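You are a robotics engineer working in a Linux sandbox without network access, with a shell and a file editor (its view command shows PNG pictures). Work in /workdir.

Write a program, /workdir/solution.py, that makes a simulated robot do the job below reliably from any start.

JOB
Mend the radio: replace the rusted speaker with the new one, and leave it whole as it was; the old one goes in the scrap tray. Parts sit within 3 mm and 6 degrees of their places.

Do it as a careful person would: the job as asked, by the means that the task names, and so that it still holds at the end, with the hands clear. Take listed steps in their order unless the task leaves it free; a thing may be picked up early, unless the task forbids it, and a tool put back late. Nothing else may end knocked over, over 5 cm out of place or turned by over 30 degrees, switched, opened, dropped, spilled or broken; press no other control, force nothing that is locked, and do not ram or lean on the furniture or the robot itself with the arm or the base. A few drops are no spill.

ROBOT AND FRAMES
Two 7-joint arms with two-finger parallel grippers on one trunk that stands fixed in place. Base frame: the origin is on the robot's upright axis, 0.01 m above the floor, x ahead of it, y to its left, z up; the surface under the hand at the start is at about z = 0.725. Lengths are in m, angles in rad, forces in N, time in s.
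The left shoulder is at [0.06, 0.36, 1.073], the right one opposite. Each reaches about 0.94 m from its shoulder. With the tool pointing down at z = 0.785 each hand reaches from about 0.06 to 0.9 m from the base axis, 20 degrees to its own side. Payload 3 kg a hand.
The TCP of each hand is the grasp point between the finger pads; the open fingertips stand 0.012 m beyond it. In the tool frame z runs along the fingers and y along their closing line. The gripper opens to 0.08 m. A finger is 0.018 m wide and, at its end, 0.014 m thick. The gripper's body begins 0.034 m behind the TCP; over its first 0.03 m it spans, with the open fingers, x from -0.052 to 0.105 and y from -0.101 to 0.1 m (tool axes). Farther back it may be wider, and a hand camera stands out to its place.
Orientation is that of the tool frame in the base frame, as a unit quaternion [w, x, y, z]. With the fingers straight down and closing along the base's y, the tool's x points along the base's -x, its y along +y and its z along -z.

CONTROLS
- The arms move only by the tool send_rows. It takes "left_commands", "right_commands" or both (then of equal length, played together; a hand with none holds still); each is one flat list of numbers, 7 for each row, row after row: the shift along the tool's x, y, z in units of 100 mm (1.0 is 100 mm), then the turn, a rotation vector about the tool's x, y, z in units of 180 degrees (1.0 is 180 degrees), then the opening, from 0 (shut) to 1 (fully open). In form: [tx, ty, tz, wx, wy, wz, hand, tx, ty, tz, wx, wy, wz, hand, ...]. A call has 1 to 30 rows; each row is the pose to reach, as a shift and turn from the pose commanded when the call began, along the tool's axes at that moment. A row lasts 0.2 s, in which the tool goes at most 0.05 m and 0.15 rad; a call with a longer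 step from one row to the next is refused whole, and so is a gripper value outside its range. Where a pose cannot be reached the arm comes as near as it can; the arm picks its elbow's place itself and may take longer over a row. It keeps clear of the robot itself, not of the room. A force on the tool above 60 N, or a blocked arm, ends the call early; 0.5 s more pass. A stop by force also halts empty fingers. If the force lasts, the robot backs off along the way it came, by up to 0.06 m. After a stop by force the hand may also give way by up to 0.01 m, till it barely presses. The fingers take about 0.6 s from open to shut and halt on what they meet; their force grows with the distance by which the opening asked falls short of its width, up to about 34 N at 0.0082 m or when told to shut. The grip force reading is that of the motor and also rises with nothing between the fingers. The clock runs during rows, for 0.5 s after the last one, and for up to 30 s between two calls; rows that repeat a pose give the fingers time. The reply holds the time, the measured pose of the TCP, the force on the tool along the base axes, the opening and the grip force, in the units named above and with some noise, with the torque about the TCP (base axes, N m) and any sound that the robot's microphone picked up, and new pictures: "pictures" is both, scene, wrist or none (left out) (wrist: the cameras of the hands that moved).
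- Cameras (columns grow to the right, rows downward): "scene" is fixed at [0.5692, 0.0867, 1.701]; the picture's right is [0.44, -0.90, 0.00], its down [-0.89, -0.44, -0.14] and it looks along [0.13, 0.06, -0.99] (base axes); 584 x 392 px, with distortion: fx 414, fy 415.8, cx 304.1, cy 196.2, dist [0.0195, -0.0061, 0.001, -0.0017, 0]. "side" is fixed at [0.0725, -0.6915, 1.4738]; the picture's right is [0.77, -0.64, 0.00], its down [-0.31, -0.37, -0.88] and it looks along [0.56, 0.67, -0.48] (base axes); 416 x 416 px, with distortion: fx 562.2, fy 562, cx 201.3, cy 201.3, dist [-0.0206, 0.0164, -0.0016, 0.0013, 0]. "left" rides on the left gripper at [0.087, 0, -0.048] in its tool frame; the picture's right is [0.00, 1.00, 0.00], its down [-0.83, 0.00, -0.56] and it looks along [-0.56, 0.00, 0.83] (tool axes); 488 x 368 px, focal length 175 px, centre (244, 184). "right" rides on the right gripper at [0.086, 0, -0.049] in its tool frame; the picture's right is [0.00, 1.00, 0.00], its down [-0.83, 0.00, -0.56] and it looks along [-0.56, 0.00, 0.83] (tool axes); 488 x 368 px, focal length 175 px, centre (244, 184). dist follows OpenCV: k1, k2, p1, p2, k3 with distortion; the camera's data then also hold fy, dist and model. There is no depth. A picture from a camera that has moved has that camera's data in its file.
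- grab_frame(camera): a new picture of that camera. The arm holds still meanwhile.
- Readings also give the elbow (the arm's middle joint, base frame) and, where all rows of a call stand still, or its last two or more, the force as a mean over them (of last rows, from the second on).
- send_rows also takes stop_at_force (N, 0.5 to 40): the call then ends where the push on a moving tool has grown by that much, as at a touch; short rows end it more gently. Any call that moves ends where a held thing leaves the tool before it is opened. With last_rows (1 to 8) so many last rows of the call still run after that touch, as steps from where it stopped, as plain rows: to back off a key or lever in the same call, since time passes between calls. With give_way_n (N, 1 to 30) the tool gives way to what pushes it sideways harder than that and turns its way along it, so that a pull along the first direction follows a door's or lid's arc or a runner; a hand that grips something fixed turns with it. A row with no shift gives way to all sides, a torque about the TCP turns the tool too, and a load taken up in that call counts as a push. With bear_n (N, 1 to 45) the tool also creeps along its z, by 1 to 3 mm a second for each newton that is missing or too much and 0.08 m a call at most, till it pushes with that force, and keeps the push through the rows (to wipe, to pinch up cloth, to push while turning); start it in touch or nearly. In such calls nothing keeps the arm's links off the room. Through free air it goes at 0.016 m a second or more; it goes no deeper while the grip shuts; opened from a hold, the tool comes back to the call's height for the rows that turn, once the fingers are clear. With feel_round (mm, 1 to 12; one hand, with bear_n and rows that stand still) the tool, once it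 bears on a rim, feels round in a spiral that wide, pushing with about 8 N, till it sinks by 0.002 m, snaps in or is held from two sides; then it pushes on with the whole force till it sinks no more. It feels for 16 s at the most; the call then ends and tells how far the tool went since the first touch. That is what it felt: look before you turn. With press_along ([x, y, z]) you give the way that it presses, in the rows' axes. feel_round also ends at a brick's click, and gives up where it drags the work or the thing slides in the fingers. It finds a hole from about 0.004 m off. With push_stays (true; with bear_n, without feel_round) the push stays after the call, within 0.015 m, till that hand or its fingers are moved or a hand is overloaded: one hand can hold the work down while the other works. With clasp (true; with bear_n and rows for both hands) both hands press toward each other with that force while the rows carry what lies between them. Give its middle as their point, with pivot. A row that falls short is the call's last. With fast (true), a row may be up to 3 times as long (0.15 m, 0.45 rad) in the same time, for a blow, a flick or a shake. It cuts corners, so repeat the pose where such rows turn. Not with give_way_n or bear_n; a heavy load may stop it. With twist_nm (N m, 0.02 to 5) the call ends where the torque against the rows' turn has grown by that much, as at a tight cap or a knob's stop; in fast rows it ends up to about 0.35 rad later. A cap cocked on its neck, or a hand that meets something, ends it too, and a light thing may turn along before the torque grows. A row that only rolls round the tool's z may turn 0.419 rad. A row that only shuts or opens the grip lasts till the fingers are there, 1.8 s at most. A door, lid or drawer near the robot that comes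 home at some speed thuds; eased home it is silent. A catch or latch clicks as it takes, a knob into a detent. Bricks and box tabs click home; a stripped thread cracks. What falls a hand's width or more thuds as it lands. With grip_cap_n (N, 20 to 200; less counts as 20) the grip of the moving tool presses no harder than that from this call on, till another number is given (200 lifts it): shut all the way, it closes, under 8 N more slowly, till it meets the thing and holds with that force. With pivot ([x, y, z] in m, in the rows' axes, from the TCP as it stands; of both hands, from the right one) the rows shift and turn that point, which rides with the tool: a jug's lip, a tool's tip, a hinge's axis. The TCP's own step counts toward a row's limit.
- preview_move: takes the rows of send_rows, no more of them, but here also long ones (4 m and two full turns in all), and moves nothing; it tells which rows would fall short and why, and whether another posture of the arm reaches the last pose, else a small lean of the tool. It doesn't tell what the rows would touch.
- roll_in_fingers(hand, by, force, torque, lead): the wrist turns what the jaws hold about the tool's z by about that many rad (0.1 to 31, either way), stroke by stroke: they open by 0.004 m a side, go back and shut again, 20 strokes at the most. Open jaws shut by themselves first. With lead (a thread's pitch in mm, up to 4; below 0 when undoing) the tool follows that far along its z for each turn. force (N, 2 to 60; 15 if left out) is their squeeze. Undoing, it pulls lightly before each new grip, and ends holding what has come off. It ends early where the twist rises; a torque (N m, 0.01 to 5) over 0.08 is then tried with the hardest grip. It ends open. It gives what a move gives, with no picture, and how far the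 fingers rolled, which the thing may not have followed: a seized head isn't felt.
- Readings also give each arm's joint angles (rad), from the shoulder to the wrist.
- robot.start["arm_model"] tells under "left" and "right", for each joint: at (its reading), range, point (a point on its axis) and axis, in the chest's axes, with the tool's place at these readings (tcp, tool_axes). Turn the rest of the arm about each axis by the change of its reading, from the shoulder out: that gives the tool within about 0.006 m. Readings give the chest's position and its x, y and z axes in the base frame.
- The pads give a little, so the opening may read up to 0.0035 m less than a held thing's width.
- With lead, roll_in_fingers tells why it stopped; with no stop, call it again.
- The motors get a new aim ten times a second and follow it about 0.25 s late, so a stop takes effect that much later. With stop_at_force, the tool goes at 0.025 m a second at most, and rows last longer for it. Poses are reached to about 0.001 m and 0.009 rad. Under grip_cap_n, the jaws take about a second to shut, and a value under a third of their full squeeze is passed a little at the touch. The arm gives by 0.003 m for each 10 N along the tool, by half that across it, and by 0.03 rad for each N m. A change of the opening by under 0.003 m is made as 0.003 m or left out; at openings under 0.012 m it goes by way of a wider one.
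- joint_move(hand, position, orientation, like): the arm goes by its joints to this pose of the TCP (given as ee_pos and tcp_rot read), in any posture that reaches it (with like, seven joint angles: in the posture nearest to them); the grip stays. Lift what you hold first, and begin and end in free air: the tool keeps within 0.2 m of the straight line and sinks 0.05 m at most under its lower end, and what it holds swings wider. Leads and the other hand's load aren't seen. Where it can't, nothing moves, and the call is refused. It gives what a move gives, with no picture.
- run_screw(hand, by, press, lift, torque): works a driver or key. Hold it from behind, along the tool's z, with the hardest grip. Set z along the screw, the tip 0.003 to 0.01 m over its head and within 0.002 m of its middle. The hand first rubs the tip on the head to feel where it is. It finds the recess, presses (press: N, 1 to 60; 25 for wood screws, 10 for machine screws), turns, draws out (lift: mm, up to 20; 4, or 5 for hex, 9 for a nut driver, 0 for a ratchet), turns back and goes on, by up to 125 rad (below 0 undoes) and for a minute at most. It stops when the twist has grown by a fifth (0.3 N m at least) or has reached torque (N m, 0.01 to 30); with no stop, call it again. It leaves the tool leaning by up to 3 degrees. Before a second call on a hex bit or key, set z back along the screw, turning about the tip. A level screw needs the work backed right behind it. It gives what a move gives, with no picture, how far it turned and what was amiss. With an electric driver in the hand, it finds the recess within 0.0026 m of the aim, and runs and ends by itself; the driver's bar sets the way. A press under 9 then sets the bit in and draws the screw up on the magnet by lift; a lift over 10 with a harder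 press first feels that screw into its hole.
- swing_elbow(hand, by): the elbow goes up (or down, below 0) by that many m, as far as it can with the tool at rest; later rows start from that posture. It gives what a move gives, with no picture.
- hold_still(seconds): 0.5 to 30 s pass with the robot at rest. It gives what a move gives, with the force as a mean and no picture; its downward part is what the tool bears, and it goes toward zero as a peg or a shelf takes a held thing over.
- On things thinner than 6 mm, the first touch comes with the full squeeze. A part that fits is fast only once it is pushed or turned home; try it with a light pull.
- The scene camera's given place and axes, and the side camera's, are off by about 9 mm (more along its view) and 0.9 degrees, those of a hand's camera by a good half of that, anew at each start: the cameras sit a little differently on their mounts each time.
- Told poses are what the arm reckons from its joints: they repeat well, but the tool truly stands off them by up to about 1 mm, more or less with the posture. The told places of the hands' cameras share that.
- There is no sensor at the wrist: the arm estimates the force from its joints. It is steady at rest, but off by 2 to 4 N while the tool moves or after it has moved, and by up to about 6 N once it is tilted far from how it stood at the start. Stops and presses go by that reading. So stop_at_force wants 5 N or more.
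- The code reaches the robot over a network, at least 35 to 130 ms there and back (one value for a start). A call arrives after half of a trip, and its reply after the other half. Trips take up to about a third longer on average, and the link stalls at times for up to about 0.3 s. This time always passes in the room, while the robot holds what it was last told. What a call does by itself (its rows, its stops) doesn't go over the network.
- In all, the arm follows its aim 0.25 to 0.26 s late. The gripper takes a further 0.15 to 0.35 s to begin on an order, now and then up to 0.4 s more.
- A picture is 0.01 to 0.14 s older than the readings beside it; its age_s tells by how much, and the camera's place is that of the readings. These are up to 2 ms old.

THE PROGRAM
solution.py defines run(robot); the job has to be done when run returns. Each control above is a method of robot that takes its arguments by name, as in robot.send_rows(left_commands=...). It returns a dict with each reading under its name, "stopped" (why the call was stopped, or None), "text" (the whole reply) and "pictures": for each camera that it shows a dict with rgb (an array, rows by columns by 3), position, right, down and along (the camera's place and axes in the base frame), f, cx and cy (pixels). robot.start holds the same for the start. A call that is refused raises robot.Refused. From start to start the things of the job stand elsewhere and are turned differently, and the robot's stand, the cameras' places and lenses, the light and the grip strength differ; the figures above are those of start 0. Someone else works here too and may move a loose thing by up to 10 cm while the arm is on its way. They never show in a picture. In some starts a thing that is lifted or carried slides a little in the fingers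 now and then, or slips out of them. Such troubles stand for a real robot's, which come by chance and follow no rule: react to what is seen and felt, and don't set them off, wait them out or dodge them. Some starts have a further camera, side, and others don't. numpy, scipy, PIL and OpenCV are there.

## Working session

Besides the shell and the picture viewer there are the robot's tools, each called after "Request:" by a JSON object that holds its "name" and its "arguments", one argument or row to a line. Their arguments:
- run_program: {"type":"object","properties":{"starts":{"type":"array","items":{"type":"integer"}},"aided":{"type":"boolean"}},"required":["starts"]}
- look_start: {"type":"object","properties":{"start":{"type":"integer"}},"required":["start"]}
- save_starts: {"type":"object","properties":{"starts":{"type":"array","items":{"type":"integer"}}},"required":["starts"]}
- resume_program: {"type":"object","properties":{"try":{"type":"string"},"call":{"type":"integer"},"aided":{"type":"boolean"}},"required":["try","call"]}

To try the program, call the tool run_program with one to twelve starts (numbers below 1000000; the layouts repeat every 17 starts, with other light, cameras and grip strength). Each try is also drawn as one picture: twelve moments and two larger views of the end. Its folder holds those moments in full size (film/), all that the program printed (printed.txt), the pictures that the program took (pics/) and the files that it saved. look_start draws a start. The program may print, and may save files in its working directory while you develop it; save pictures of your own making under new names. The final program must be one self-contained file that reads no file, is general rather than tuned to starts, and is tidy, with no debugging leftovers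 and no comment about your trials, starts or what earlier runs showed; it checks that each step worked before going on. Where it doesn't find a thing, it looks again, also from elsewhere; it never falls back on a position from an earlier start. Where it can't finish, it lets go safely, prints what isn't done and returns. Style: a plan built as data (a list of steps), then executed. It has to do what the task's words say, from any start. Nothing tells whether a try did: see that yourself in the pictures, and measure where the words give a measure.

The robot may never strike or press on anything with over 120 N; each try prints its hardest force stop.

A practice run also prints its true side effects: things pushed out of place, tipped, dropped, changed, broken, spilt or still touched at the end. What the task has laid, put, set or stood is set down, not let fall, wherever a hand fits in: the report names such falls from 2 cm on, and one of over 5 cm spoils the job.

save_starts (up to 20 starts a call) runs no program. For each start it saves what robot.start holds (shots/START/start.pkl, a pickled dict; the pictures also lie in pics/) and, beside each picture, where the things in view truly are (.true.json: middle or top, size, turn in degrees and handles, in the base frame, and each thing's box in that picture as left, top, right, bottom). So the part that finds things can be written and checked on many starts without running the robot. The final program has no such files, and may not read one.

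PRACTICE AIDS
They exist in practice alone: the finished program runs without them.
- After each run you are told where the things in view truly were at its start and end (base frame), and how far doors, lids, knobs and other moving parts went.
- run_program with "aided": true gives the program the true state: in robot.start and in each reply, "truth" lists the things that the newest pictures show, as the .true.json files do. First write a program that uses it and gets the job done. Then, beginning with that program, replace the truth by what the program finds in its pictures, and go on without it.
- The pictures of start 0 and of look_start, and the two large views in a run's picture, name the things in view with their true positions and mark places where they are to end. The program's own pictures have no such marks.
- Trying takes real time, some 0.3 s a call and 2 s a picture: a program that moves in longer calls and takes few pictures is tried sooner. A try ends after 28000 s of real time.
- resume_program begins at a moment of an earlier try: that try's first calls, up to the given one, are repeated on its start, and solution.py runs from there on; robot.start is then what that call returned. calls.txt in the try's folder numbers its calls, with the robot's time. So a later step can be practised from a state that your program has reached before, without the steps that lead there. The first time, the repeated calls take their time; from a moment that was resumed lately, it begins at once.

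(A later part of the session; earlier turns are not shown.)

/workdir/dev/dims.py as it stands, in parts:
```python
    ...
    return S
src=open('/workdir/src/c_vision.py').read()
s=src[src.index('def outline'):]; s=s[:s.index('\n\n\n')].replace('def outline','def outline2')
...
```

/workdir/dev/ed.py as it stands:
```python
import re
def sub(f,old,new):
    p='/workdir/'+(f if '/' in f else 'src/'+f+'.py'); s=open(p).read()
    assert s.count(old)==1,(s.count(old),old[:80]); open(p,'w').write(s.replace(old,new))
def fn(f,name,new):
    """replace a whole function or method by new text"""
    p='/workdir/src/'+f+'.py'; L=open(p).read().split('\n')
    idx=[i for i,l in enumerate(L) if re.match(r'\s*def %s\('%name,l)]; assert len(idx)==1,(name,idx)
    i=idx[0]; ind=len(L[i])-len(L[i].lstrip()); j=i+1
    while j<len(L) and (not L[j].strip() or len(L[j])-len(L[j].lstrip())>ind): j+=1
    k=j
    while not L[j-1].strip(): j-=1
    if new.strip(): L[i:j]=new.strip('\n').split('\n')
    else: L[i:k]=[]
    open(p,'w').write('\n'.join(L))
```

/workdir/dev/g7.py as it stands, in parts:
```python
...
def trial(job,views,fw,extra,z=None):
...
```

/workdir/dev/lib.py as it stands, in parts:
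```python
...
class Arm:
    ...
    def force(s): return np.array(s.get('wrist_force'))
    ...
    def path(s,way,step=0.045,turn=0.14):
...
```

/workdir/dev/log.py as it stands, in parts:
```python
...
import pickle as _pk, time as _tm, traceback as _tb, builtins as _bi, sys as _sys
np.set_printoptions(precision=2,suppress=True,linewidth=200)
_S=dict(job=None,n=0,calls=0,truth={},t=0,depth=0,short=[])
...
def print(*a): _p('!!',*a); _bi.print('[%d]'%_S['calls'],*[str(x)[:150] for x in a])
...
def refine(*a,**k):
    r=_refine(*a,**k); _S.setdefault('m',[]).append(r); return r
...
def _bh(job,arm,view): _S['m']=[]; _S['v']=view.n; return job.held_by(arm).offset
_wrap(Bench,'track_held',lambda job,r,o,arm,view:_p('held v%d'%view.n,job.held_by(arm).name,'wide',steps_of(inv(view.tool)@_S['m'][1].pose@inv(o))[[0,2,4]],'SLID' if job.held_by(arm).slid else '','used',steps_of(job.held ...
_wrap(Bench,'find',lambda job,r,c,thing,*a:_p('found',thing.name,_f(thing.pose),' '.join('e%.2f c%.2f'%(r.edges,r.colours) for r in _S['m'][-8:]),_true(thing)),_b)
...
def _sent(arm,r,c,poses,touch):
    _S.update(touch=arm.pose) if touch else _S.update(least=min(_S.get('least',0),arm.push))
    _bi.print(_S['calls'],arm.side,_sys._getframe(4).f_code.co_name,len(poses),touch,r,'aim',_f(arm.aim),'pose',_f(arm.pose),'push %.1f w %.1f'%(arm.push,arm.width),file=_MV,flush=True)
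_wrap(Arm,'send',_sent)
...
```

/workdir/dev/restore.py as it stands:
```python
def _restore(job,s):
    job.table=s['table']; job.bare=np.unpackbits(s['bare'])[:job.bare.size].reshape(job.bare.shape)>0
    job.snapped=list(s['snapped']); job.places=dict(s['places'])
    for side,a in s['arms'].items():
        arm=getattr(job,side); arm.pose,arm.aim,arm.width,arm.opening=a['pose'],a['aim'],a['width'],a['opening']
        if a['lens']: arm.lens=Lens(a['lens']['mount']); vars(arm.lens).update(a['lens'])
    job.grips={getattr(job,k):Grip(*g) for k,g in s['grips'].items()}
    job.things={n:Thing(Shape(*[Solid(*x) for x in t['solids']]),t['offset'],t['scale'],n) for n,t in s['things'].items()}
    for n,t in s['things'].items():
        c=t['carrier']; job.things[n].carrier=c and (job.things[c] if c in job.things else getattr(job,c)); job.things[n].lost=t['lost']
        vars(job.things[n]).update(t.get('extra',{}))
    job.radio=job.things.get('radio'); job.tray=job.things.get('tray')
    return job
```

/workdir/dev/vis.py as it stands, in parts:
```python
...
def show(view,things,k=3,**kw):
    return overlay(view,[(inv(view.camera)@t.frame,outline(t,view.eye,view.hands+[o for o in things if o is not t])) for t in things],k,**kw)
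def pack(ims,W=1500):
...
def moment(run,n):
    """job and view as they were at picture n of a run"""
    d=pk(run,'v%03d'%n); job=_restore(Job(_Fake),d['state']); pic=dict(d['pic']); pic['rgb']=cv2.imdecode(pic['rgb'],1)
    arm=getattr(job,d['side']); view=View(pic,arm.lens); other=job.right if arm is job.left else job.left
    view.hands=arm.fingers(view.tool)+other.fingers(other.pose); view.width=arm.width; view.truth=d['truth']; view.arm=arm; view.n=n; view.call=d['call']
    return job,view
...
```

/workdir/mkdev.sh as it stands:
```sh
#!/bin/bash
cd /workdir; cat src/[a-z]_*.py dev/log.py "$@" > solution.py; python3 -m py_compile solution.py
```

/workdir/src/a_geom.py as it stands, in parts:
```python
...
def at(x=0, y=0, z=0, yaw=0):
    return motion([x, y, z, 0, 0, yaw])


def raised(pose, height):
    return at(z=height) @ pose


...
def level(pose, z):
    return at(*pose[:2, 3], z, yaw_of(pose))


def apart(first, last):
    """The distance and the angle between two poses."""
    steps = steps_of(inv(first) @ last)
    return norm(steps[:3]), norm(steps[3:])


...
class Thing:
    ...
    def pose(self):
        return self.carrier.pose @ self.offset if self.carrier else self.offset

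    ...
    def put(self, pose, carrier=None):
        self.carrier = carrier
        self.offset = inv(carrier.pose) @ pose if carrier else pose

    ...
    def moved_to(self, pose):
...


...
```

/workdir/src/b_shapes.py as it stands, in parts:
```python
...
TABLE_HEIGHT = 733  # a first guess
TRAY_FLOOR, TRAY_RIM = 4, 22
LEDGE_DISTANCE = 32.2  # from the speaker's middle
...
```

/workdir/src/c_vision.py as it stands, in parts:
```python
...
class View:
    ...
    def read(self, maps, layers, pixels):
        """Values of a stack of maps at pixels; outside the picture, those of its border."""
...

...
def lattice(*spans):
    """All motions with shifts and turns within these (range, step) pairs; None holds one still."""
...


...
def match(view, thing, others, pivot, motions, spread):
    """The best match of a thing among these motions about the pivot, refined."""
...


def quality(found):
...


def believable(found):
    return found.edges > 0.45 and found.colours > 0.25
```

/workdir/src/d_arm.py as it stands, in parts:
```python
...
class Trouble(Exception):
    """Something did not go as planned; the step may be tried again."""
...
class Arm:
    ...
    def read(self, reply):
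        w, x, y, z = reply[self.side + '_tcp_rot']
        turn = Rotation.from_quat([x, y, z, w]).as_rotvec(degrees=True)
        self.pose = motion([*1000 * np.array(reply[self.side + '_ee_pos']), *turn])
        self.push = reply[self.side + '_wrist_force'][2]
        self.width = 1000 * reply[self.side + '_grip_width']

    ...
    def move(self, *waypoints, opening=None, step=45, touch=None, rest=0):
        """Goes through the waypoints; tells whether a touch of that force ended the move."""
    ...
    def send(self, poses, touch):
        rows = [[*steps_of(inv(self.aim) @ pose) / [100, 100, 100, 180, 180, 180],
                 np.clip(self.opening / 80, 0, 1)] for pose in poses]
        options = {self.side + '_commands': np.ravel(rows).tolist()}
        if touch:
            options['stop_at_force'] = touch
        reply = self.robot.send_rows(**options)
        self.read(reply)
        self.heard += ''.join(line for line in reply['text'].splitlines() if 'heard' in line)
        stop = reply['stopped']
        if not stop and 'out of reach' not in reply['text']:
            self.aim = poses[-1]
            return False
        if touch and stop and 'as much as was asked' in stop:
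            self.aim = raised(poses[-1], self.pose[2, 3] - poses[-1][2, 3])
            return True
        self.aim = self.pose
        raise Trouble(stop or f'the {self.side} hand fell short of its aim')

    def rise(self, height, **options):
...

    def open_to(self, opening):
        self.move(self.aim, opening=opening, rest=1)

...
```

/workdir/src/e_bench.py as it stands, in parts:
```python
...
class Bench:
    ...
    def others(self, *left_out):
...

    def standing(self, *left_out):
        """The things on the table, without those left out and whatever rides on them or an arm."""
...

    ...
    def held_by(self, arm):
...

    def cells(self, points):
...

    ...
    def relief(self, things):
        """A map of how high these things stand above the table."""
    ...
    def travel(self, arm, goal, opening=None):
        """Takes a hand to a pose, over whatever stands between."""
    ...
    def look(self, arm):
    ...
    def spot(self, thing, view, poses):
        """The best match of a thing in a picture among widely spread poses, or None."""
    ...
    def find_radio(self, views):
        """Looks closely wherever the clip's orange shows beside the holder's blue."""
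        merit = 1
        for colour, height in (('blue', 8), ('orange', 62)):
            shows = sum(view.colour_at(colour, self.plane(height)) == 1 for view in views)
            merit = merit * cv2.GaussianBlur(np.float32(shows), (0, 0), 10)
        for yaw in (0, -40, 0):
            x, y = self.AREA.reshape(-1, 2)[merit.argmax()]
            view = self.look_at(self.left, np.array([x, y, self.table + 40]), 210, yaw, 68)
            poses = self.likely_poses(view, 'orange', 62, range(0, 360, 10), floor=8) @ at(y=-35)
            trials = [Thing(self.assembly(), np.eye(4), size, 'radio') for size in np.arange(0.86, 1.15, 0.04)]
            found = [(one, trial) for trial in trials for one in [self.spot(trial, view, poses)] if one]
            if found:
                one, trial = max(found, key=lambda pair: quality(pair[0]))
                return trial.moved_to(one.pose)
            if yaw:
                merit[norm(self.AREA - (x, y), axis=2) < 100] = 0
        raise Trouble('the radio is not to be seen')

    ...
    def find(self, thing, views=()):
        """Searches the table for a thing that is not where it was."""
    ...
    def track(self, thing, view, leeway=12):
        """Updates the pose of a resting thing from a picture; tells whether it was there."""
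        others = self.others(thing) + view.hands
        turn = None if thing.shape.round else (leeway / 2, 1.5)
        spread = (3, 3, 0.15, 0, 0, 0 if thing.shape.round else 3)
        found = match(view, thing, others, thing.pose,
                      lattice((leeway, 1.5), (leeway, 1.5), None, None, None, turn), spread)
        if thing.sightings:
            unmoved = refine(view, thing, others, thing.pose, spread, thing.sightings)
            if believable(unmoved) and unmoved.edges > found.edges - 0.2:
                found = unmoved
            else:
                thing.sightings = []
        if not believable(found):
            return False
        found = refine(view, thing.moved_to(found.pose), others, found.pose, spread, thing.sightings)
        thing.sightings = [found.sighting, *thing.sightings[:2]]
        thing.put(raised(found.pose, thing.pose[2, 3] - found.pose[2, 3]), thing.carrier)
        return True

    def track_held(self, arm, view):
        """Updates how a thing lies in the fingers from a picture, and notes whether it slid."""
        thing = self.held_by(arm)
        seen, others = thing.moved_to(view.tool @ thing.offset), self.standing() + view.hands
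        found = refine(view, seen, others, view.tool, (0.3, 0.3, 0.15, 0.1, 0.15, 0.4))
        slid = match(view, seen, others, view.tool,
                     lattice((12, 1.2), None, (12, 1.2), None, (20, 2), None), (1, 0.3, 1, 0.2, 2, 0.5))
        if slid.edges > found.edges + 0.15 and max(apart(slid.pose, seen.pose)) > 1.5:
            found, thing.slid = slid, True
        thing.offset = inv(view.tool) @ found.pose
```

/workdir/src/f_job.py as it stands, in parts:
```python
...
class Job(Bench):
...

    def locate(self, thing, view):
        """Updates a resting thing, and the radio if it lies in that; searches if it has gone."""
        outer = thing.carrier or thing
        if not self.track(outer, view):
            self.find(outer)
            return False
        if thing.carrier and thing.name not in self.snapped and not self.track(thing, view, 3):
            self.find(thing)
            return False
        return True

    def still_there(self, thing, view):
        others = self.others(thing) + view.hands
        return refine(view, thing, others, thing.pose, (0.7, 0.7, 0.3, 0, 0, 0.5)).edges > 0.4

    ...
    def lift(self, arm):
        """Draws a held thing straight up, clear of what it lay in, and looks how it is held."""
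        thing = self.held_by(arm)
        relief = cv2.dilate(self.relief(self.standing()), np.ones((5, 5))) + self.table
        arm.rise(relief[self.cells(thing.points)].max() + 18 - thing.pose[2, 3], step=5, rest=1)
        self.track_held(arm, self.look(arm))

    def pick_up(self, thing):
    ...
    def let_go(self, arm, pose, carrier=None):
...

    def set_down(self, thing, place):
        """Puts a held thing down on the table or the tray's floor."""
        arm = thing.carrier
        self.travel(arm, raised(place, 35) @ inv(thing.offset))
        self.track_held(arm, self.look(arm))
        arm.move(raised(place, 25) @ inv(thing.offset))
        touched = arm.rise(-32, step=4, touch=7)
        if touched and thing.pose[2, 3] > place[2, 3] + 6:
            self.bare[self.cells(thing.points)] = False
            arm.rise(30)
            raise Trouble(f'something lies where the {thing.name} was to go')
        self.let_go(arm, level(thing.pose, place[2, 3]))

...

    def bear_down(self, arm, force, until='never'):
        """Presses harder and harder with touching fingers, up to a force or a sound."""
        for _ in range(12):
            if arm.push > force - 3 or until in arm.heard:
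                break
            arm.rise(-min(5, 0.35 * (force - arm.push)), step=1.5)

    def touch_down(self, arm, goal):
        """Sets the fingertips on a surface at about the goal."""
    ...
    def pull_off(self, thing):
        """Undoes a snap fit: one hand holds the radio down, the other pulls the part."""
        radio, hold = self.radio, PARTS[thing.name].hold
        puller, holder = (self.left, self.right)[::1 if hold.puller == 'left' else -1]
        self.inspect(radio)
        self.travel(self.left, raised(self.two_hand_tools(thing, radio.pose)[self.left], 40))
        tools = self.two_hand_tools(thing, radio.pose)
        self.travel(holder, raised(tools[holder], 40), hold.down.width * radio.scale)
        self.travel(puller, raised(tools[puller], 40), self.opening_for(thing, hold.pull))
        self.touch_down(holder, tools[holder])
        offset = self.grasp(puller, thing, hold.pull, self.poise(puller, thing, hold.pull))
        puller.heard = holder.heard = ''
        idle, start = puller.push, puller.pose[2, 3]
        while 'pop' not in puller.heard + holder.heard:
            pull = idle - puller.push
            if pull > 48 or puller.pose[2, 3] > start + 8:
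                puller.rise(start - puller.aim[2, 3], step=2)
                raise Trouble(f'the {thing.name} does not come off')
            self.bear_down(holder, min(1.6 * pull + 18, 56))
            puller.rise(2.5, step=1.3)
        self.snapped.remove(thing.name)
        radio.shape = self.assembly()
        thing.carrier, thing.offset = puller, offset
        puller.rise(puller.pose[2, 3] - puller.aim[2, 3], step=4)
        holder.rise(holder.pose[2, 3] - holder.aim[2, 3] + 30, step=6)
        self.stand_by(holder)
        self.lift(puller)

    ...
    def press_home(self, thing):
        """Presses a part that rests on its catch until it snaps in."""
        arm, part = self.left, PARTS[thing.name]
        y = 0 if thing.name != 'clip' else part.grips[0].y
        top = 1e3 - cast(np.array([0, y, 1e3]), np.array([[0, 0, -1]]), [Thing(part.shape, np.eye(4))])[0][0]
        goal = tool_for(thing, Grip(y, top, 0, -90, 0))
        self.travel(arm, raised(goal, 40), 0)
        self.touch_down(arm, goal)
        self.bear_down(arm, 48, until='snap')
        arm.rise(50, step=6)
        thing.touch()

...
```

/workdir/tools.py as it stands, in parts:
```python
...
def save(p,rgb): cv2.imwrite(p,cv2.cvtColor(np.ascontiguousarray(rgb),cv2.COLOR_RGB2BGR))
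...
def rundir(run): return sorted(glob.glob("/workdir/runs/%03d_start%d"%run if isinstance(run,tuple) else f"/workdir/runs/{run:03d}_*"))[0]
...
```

```bash
cd /workdir && awk '$1>=385 && $1<=490' runs/028_start105/log.txt | grep -v settle | sed 's/  */ /g' | cut -c1-200
```

```text
 386 held v86 can wide [ 1.17 -0.97 -0.5 ] used [ 0.02 0.02 -0.05 0. -0.02 -0.02] e0.88 c0.79 e0.88 c0.86 TRUE d[-0.2 0.3 -0.1] yaw+0.3 tilt 0
 386 track v86 radio True (706.4 81.3 727.3 y-4.6 t0.0) single [ 0.23 0.13 -0.15 -0.09] joint [ 0.16 0.06 -0.05] e0.81 c0.69 e0.80 c0.68 TRUE d[ 0.2 0.7 -0.7] yaw+0.4 tilt 0
 391 lower_into can True touch at [ 0.06 -0.07 -0.21 0.34 0.21 -0.11]
 391 let_go can (706.5 80.8 746.0 y-4.6 t0.0) held at [ 0.06 -0.07 -0.21 0.34 0.21 -0.11] push 1.6
 395 track v87 radio True (706.2 81.1 727.3 y-4.5 t0.0) single [-0.2 -0.15 -0.15 0.07] joint [-0.16 -0.21 0.07] e0.92 c0.80 e0.92 c0.77 TRUE d[-0. 0.5 -0.7] yaw+0.5 tilt 0
 395 track v87 can True (706.3 80.3 746.0 y-4.6 t0.0) single [-0.01 -0.37 0. -0.24] joint [-0.03 -0.37 -0.07] e0.78 c0.93 e0.79 c0.94 TRUE d[ 0.3 0.3 -0.7] yaw-0.6 tilt 0
 395 == STEP put in chassis t=549 real 509 cpu 23
 397 track v88 chassis True (694.2 514.8 727.3 y-11.3 t0.0) single [-0.11 -0.86 0.14 0.09] joint [-0.05 -0.48 0.03] e0.96 c0.87 e0.96 c0.86 TRUE d[ 0.2 -0.2 0.1] yaw-0.3 tilt 0
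 402 still v89 chassis True e0.96 c0.85 TRUE d[ 0.2 -0.2 0.1] yaw-0.3 tilt 0
 404 grasp chassis left (33, 7.2, 28, -90, 0) dw -0.5 off [ 0.61 -0.03 -0.28]
 406 held v90 chassis wide [ 0.12 -0.77 0.18] used [-0.24 -0.02 -0.24 0. -0.02 0.27] e0.96 c0.82 e0.96 c0.81 TRUE d[-0.2 0.4 -1. ] yaw-0.5 tilt 0
 408 held v91 chassis wide [ 0.26 -0.44 0.16] used [ 0.02 0.03 -0.14 -0. 0.04 0.09] e0.97 c0.89 e0.96 c0.88 TRUE d[-0.7 0.1 -0.1] yaw+0.2 tilt 0
 408 track v91 radio False (706.2 81.1 727.3 y-4.5 t0.0) single [ 0.39 -0.24 0.02 0.07] joint [-0. 0. 0.] e0.43 c0.63 e0.39 c0.64 TRUE d[-0. 0.5 -0.7] yaw+0.5 tilt 0
 420 !! put in chassis: the radio is not to be seen
 424 held v98 chassis wide [ 0.25 -0.31 0.15] used [ 0.06 0.02 -0.1 0. 0.05 0.02] e0.97 c0.87 e0.96 c0.88 TRUE d[-0.2 0.5 0.5] yaw+0.0 tilt 0
 424 track v98 radio False (706.2 81.1 727.3 y-4.5 t0.0) single [ 1.28 0.35 -0.03 0.56] joint [-0. 0. 0.] e0.43 c0.61 TRUE d[-0. 0.5 -0.7] yaw+0.5 tilt 0
 436 !! put in chassis: the radio is not to be seen
 440 held v105 chassis wide [ 0.18 -0.21 0.12] used [ 0.05 -0. -0.07 0. 0.05 0.02] e0.97 c0.88 e0.96 c0.89 TRUE d[-0.1 -0.1 0.1] yaw+0.1 tilt 0
 440 track v105 radio True (706.3 80.8 727.3 y-4.4 t0.0) single [ 0.1 -0.31 0.01 0.06] joint [ 0.1 -0.31 0.06] e0.52 c0.63 e0.52 c0.63 TRUE d[ 0. 0.2 -0.7] yaw+0.6 tilt 0
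 445 lower_into chassis True touch at [ 0.05 -0.59 1.79 -0.04 0.16 0.17]
 445 let_go chassis (706.3 80.8 758.6 y-4.4 t0.0) held at [ 0.05 -0.59 1.79 -0.04 0.16 0.17] push 0.2
 449 track v106 radio True (706.2 81.0 727.3 y-4.2 t0.0) single [-0.06 0.19 -0.09 0.25] joint [-0.05 0.2 0.24] e0.86 c0.87 e0.86 c0.86 TRUE d[-0.2 0.4 -0.7] yaw-0.2 tilt 0
 449 track v106 chassis True (707.1 80.6 758.6 y-4.1 t0.0) single [ 0.94 -0.3 0.05 0.13] joint [ 0.9 -0.31 0.12] e0.89 c0.92 e0.90 c0.92 TRUE d[ 0.1 0.6 -1.6] yaw-0.1 tilt 0
 455 touch_down left dz 0.9
 460 text: ['heard: snap']
 460 bear_down left 40.9 heard: snap
 461 == STEP put in battery t=657 real 608 cpu 29
 463 track v107 battery True (619.2 -46.5 727.3 y-8.4 t0.0) single [ 0.45 2.56 -0.04 -0.51] joint [ 0.26 0.05 -0.4 ] e0.62 c0.92 e0.62 c0.93 TRUE d[-0.8 -1.5 -0.2] yaw-0.4 tilt 0
 468 !! still v108 battery False e0.01 c0.02 TRUE d[43.2 31.5 -0.2] yaw+2.6 tilt 0
 470 track v109 battery False (619.2 -46.5 727.3 y-8.4 t0.0) single [-11.83 -8.32 -0. -6.41] joint [ 0. 0. -0.] e0.05 c0.21 e0.00 c0.05 TRUE d[43.2 31.5 -0.2] yaw+2.6 tilt 0
 472 found battery (575.0 -78.7 727.3 y-11.2 t0.0) e1.00 c0.90 e0.28 c0.74 e0.31 c0.65 e0.48 c0.66 e0.41 c0.65 e0.29 c0.63 TRUE d[-1. -0.7 -0.2] yaw-0.2 tilt 0
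 474 track v111 battery True (575.5 -79.5 727.3 y-11.3 t0.0) single [ 0.6 -0.78 -0.07 -0.06] joint [ 0.6 -0.73 -0.05] e0.63 c0.91 e0.63 c0.94 TRUE d[-0.5 -1.5 -0.2] yaw-0.3 tilt 0
 480 still v112 battery True e0.65 c0.82 TRUE d[-0.5 -1.5 -0.2] yaw-0.3 tilt 0
 482 grasp battery left (0, 5, 58, 90, 27) dw -0.9 off [-0.2 -0.42 0.45]
 484 held v113 battery wide [-0.94 0.34 0.16] used [-0.22 -0.13 0. -0. 0.06 -0.03] e0.67 c0.89 e0.73 c0.87 TRUE d[-0. -1.1 -0.2] yaw-0.4 tilt 0
 486 held v114 battery wide [-0.62 0.39 0.26] used [-0.32 0.02 0.13 -0.03 0.19 0.16] e0.85 c0.86 e0.90 c0.86 TRUE d[-1. -0.6 0.5] yaw+0.1 tilt 0
 488 let_go battery (700.6 486.0 727.3 y-9.0 t0.0) held at [ 0. 0. 0.33 0.04 -0.01 -0. ] push -3.2
```

```bash
cd /workdir/dev && cat > sv.py <<'E'
from vis import *
# sv.py run start k n1 n2 ...  : overlay of the state at the next picture
run=(int(sys.argv[1]),int(sys.argv[2])); k=int(sys.argv[3]); ims=[]
for n in sys.argv[4:]:
    raw=n.endswith('r'); n=int(n.strip('r'))
    job,view=moment(run,n)
    ims.append(show(view,[] if raw else job.others(),k,crop=False))
save('/workdir/tmp/a.png',pack(ims,2000 if k==2 else 1500))
E
python3 sv.py 28 105 2 91 107
```

```text
(no output)
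```

View /workdir/tmp/a.png

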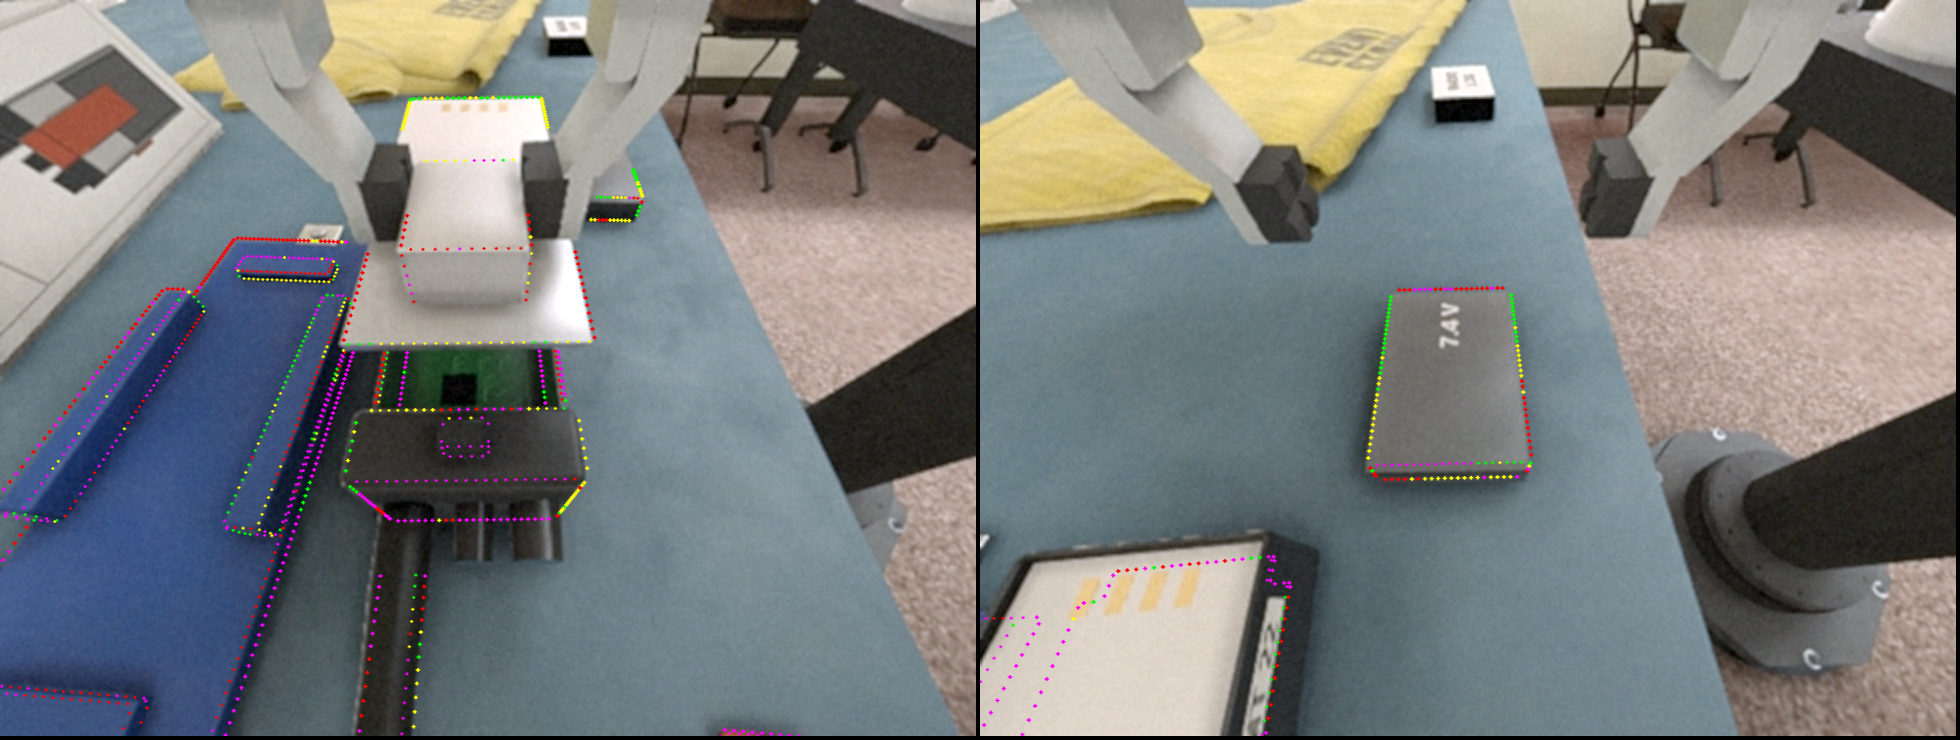

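```bash
cd /workdir/dev && cat > h1.py <<'E'
from vis import *
import re
rng=np.random.default_rng(0); R=[]
for run in [(28,102),(28,105),(26,115),(26,108)]:
    L=open(rundir(run)+'/log.txt').read()
    for n,name in re.findall(r'track v(\d+) ([a-z ]+) (?:True|False)',L):
        job,view=moment(run,int(n)); t=job.things.get(name)
        if t is None or t.carrier or int(n)<14: continue
        others=job.others(t)+view.hands
        turn=None if t.shape.round else (6,1.5); sp=(3,3,.15,0,0,0 if t.shape.round else 3); lat=lattice((12,1.5),(12,1.5),None,None,None,turn)
        m=match(view,t,others,t.pose,lat,sp); R.append((name,1,m.edges,m.colours,run,n)); p0=t.pose
        for k in range(3):
            a=rng.choice([0,90,180,270])+rng.normal()*15; d=rng.uniform(20,70)
            t.put(m.pose@at(d*np.cos(np.radians(a)),d*np.sin(np.radians(a)),0,rng.normal()*3))
            w=match(view,t,others,t.pose,lat,sp)
            if apart(w.pose,m.pose)[0]>3: R.append((name,0,w.edges,w.colours,run,n))
pickle.dump(R,open('/workdir/tmp/h1.pkl','wb'))
for name in sorted({r[0] for r in R}):
    T=sorted([(round(r[2]+r[3],2),round(r[2],2),r[4][1],int(r[5])) for r in R if r[0]==name and r[1]]); F=sorted([(round(r[2]+r[3],2),round(r[2],2),r[4][1],int(r[5])) for r in R if r[0]==name and not r[1]])
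    f=lambda X:' '.join('%.2f/%.2f(%d v%d)'%x for x in X)
    print(name,len(T),'true lowest',f(T[:8]),'\n     false',len(F),'highest',f(F[-8:]))
E
time python3 h1.py
```

```text
battery 11 true lowest 0.25/0.05(105 v109) 1.40/0.52(102 v33) 1.55/0.63(105 v111) 1.64/0.68(105 v33) 1.66/0.76(105 v107) 1.70/0.73(105 v115) 1.72/0.78(105 v116) 1.72/0.84(102 v84) 
     false 33 highest 0.80/0.24(105 v107) 0.88/0.35(105 v115) 1.13/0.45(105 v116) 1.18/0.43(108 v28) 1.19/0.37(105 v115) 1.19/0.40(105 v115) 1.21/0.47(108 v28) 1.36/0.52(105 v116)
board 8 true lowest 1.63/0.73(108 v69) 1.66/0.74(108 v42) 1.68/0.80(105 v78) 1.70/0.81(105 v51) 1.73/0.87(115 v69) 1.75/0.88(115 v47) 1.79/0.94(102 v69) 1.82/0.92(102 v47) 
     false 24 highest 0.72/0.37(102 v69) 0.76/0.15(105 v78) 0.76/0.26(115 v69) 0.87/0.33(108 v69) 0.93/0.46(102 v69) 0.95/0.49(115 v47) 1.10/0.48(115 v69) 1.28/0.55(115 v69)
can 8 true lowest 1.59/0.81(115 v42) 1.64/0.84(115 v74) 1.65/0.84(108 v37) 1.66/0.81(108 v74) 1.72/0.92(105 v42) 1.77/0.95(105 v83) 1.78/0.98(102 v42) 1.79/0.99(102 v74) 
     false 24 highest 0.40/0.40(105 v42) 0.41/0.32(105 v83) 0.45/0.21(102 v74) 0.45/0.30(115 v42) 0.55/0.55(105 v83) 0.70/0.27(115 v42) 0.82/0.29(115 v42) 0.85/0.34(105 v42)
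chassis 8 true lowest 1.70/0.97(105 v37) 1.81/0.96(105 v88) 1.82/0.96(115 v37) 1.84/0.95(108 v32) 1.85/0.96(102 v37) 1.87/0.98(102 v79) 1.88/0.98(115 v79) 1.89/0.96(108 v79) 
     false 23 highest 0.94/0.51(105 v37) 0.95/0.27(102 v37) 0.97/0.41(105 v88) 1.16/0.54(102 v79) 1.19/0.62(115 v37) 1.29/0.55(115 v79) 1.36/0.57(115 v79) 1.50/0.73(105 v37)
clip 7 true lowest 1.68/0.96(105 v29) 1.69/0.97(102 v29) 1.71/0.95(108 v24) 1.73/0.96(115 v29) 1.88/0.96(105 v121) 1.90/0.96(115 v89) 1.94/0.98(102 v89) 
     false 20 highest 0.66/0.29(102 v89) 0.66/0.66(115 v89) 0.85/0.34(105 v121) 0.99/0.48(102 v89) 1.04/0.51(102 v29) 1.08/0.46(105 v121) 1.19/0.56(115 v29) 1.32/0.65(105 v29)
new speaker 11 true lowest 1.58/0.92(105 v16) 1.70/0.95(102 v16) 1.75/0.98(115 v16) 1.76/0.95(115 v59) 1.76/0.98(102 v59) 1.77/0.95(105 v67) 1.81/0.94(108 v59) 1.81/0.95(105 v68) 
     false 33 highest 0.71/0.29(115 v16) 0.77/0.25(102 v59) 0.82/0.24(102 v16) 0.99/0.38(115 v59) 1.01/0.38(115 v59) 1.03/0.41(105 v63) 1.06/0.36(105 v68) 1.47/0.94(105 v68)
old speaker 4 true lowest 1.23/0.73(108 v53) 1.45/0.57(105 v62) 1.60/0.66(115 v58) 1.62/0.64(102 v58) 
     false 12 highest 0.21/0.22(115 v58) 0.22/0.22(105 v62) 0.27/0.05(115 v58) 0.29/0.09(105 v62) 0.34/0.08(102 v58) 0.65/0.10(108 v53) 0.67/0.08(108 v53) 0.72/0.17(108 v53)
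radio 105 true lowest 0.98/0.16(108 v87) 0.98/0.17(108 v101) 0.99/0.18(108 v94) 0.99/0.64(115 v98) 1.05/0.43(105 v98) 1.07/0.43(105 v91) 1.09/0.64(105 v131) 1.15/0.52(105 v105) 
     false 314 highest 1.26/0.54(102 v62) 1.26/0.59(102 v88) 1.28/0.55(108 v16) 1.30/0.54(115 v68) 1.30/0.62(102 v83) 1.34/0.52(108 v62) 1.34/0.63(105 v72) 1.53/0.70(105 v87)
ring 8 true lowest 1.86/0.97(105 v56) 1.89/0.94(108 v64) 1.89/0.97(108 v47) 1.92/0.98(105 v73) 1.94/0.96(115 v52) 1.94/0.98(115 v64) 1.95/0.98(102 v64) 1.96/0.97(102 v52) 
     false 24 highest 0.67/0.23(115 v52) 0.68/0.22(115 v52) 0.75/0.20(108 v64) 0.81/0.46(108 v47) 0.85/0.38(105 v56) 0.92/0.40(102 v64) 1.05/0.66(102 v52) 1.05/0.70(115 v64)
real	1m0.015s
user	1m24.400s
sys	0m0.439s
```

```bash
cd /workdir && cat > tmp/e.py <<'E'
import sys; sys.path.insert(0,'/workdir/dev')
from ed import *
sub('d_arm',"        self.push = reply[self.side + '_wrist_force'][2]\n","        self.force = np.array(reply[self.side + '_wrist_force'])\n")
sub('d_arm','''    def open_to(self''','''    def strain(self, push):
        """With the fingers in touch: one step toward a purely vertical push, or pull if below zero."""
        give = np.clip((self.force - (0, 0, push)) * (0.15, 0.15, 0.35), -5, 5)
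        self.move(at(*give) @ self.aim, step=1.5)

    def open_to(self''')
sub('d_arm','''        reply = self.robot.send_rows(**options)
''','''        gripping = self.shut and self.opening == 0 and self.width > 8
        reply = self.robot.send_rows(**options)
        self.shut = self.opening == 0
''') if 0 else None
sub('c_vision',"return found.edges > 0.45 and found.colours > 0.25","return found.edges > 0.33 and quality(found) > 0.9")
sub('e_bench',"return trial.moved_to(one.pose)","return trial.moved_to(level(one.pose, self.table + HOLDER_FLOOR))")
sub('e_bench',"range(0, 360, 10), floor=8)","range(0, 360, 10), HOLDER_FLOOR)")
sub('b_shapes',"TRAY_FLOOR, TRAY_RIM = 4, 22","TRAY_FLOOR, TRAY_RIM, HOLDER_FLOOR = 4, 22, 8")
sub('e_bench','''        if thing.sightings:
            unmoved''','''        if quality(found) < 1.6 and not thing.carrier:
            poses = thing.pose @ lattice((112, 8), (112, 8), None, None, None, turn and (30, 10))
            free = self.relief(self.standing(thing))[self.cells(poses[:, :3, 3])] == 0
            moved = self.spot(thing, view, poses[free])
            if moved and quality(moved) > quality(found) + 0.1:
                found, thing.sightings = moved, []
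        if thing.sightings:
            unmoved''')
fn('e_bench','track_held','''
    def track_held(self, arm, view):
        """Updates how a thing lies in the fingers from a picture, and notes whether it slid."""
        thing = self.held_by(arm)
        seen, others = thing.moved_to(view.tool @ thing.offset), self.standing() + view.hands
        found = refine(view, seen, others, view.tool, (0.4, 0.4, 0.2, 0.1, 0.15, 0.4))
        slid = match(view, seen, others, view.tool,
                     lattice((12, 1.2), None, (12, 1.2), None, (20, 2), None), (1, 0.3, 1, 0.2, 2, 0.5))
        if slid.edges > found.edges + 0.15 and max(apart(slid.pose, seen.pose)) > 1.5:
            found, thing.slid = slid, True
        thing.offset = inv(view.tool) @ found.pose
''')
fn('f_job','locate','''
    def locate(self, thing, view):
        """Updates a resting thing, and the radio if it lies in that; tells whether it was near its place."""
        outer, before = thing.carrier or thing, thing.pose
        if not self.track(outer, view):
            self.find(outer)
            return False
        if apart(before, thing.pose)[0] > 15:
            return False
        if thing.carrier and thing.name not in self.snapped and not self.track(thing, view, 3):
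            self.find(thing)
            return False
        return True
''')
sub('f_job',"return refine(view, thing, others, thing.pose, (0.7, 0.7, 0.3, 0, 0, 0.5)).edges > 0.4","return quality(refine(view, thing, others, thing.pose, (0.7, 0.7, 0.3, 0, 0, 0.5))) > 0.8")
sub('f_job','''clear of what it lay in, and looks how it is held."""''','''clear of what it lay in."""''')
sub('f_job','''step=5, rest=1)
        self.track_held(arm, self.look(arm))
''','''step=5, rest=1)
''')
fn('f_job','set_down','''
    def set_down(self, thing, place):
        """Puts a held thing down on the table or the tray's floor."""
        arm = thing.carrier
        self.travel(arm, raised(place, 25) @ inv(thing.offset))
        touched = arm.rise(-32, step=4, touch=7)
        if touched and thing.pose[2, 3] > place[2, 3] + 9:
            self.bare[self.cells(thing.points)] = False
            arm.rise(30)
            raise Trouble(f'something lies where the {thing.name} was to go')
        self.let_go(arm, level(thing.pose, place[2, 3]))
''')
fn('f_job','bear_down','''
    def bear_down(self, arm, force, until='never'):
        """Presses harder and harder with touching fingers, up to a force or a sound."""
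        for _ in range(12):
            if norm(arm.force) > force - 3 or until in arm.heard:
                break
            arm.strain(force)
''')
sub('f_job',"idle, start = puller.push, puller.pose[2, 3]","idle, start = puller.force[2], puller.pose[2, 3]")
sub('f_job',"pull = idle - puller.push","pull = idle - puller.force[2]")
sub('f_job','''            self.bear_down(holder, min(1.6 * pull + 18, 56))
            puller.rise(2.5, step=1.3)
''','''            self.bear_down(holder, min(1.5 * pull + 16, 55))
            puller.strain(idle - pull - 7)
''')
sub('f_job','''        puller.rise(puller.pose[2, 3] - puller.aim[2, 3], step=4)
        holder.rise(holder.pose[2, 3] - holder.aim[2, 3] + 30, step=6)
''','''        puller.move(raised(gripped, puller.pose[2, 3] - gripped[2, 3]), step=4)
        holder.move(tools[holder], raised(tools[holder], 30), step=6)
''')
sub('f_job',"idle, start = puller.force[2], puller.pose[2, 3]","idle, gripped = puller.force[2], puller.pose")
sub('f_job','''puller.pose[2, 3] > start + 8:
                puller.rise(start - puller.aim[2, 3], step=2)
''','''puller.pose[2, 3] > gripped[2, 3] + 8:
                puller.move(gripped, step=2)
''')
sub('f_job',"self.bear_down(arm, 48, until='snap')","self.bear_down(arm, 54, until='snap')")
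sub('dev/log.py',"np.set_printoptions","Arm.push=property(lambda a:a.force[2])\nnp.set_printoptions")
sub('dev/log.py',"'push %.1f w %.1f'%(arm.push,arm.width)","'F %.0f %.0f %.1f w %.1f'%(*arm.force,arm.width)")
E
python3 tmp/e.py && ./mkdev.sh && grep -h still runs/028*/log.txt runs/026*/log.txt | sed 's/.*still v[0-9]* //; s/ TRUE.*//; s/True//; s/False//; s/ e/:/; s/ c/:/' | awk -F: '{print $2+$3, $0}' | sort -n | head -12
```

```text
0.03 battery :0.01:0.02
1.04 board :0.37:0.67
1.05 old speaker :0.61:0.44
1.11 board :0.42:0.69
1.11 board :0.49:0.62
1.15 board :0.40:0.75
1.22 new speaker :0.98:0.24
1.27 board :0.55:0.72
1.29 board :0.59:0.70
1.39 radio :0.67:0.72
1.44 new speaker :0.66:0.78
1.44 old speaker :0.73:0.71
```

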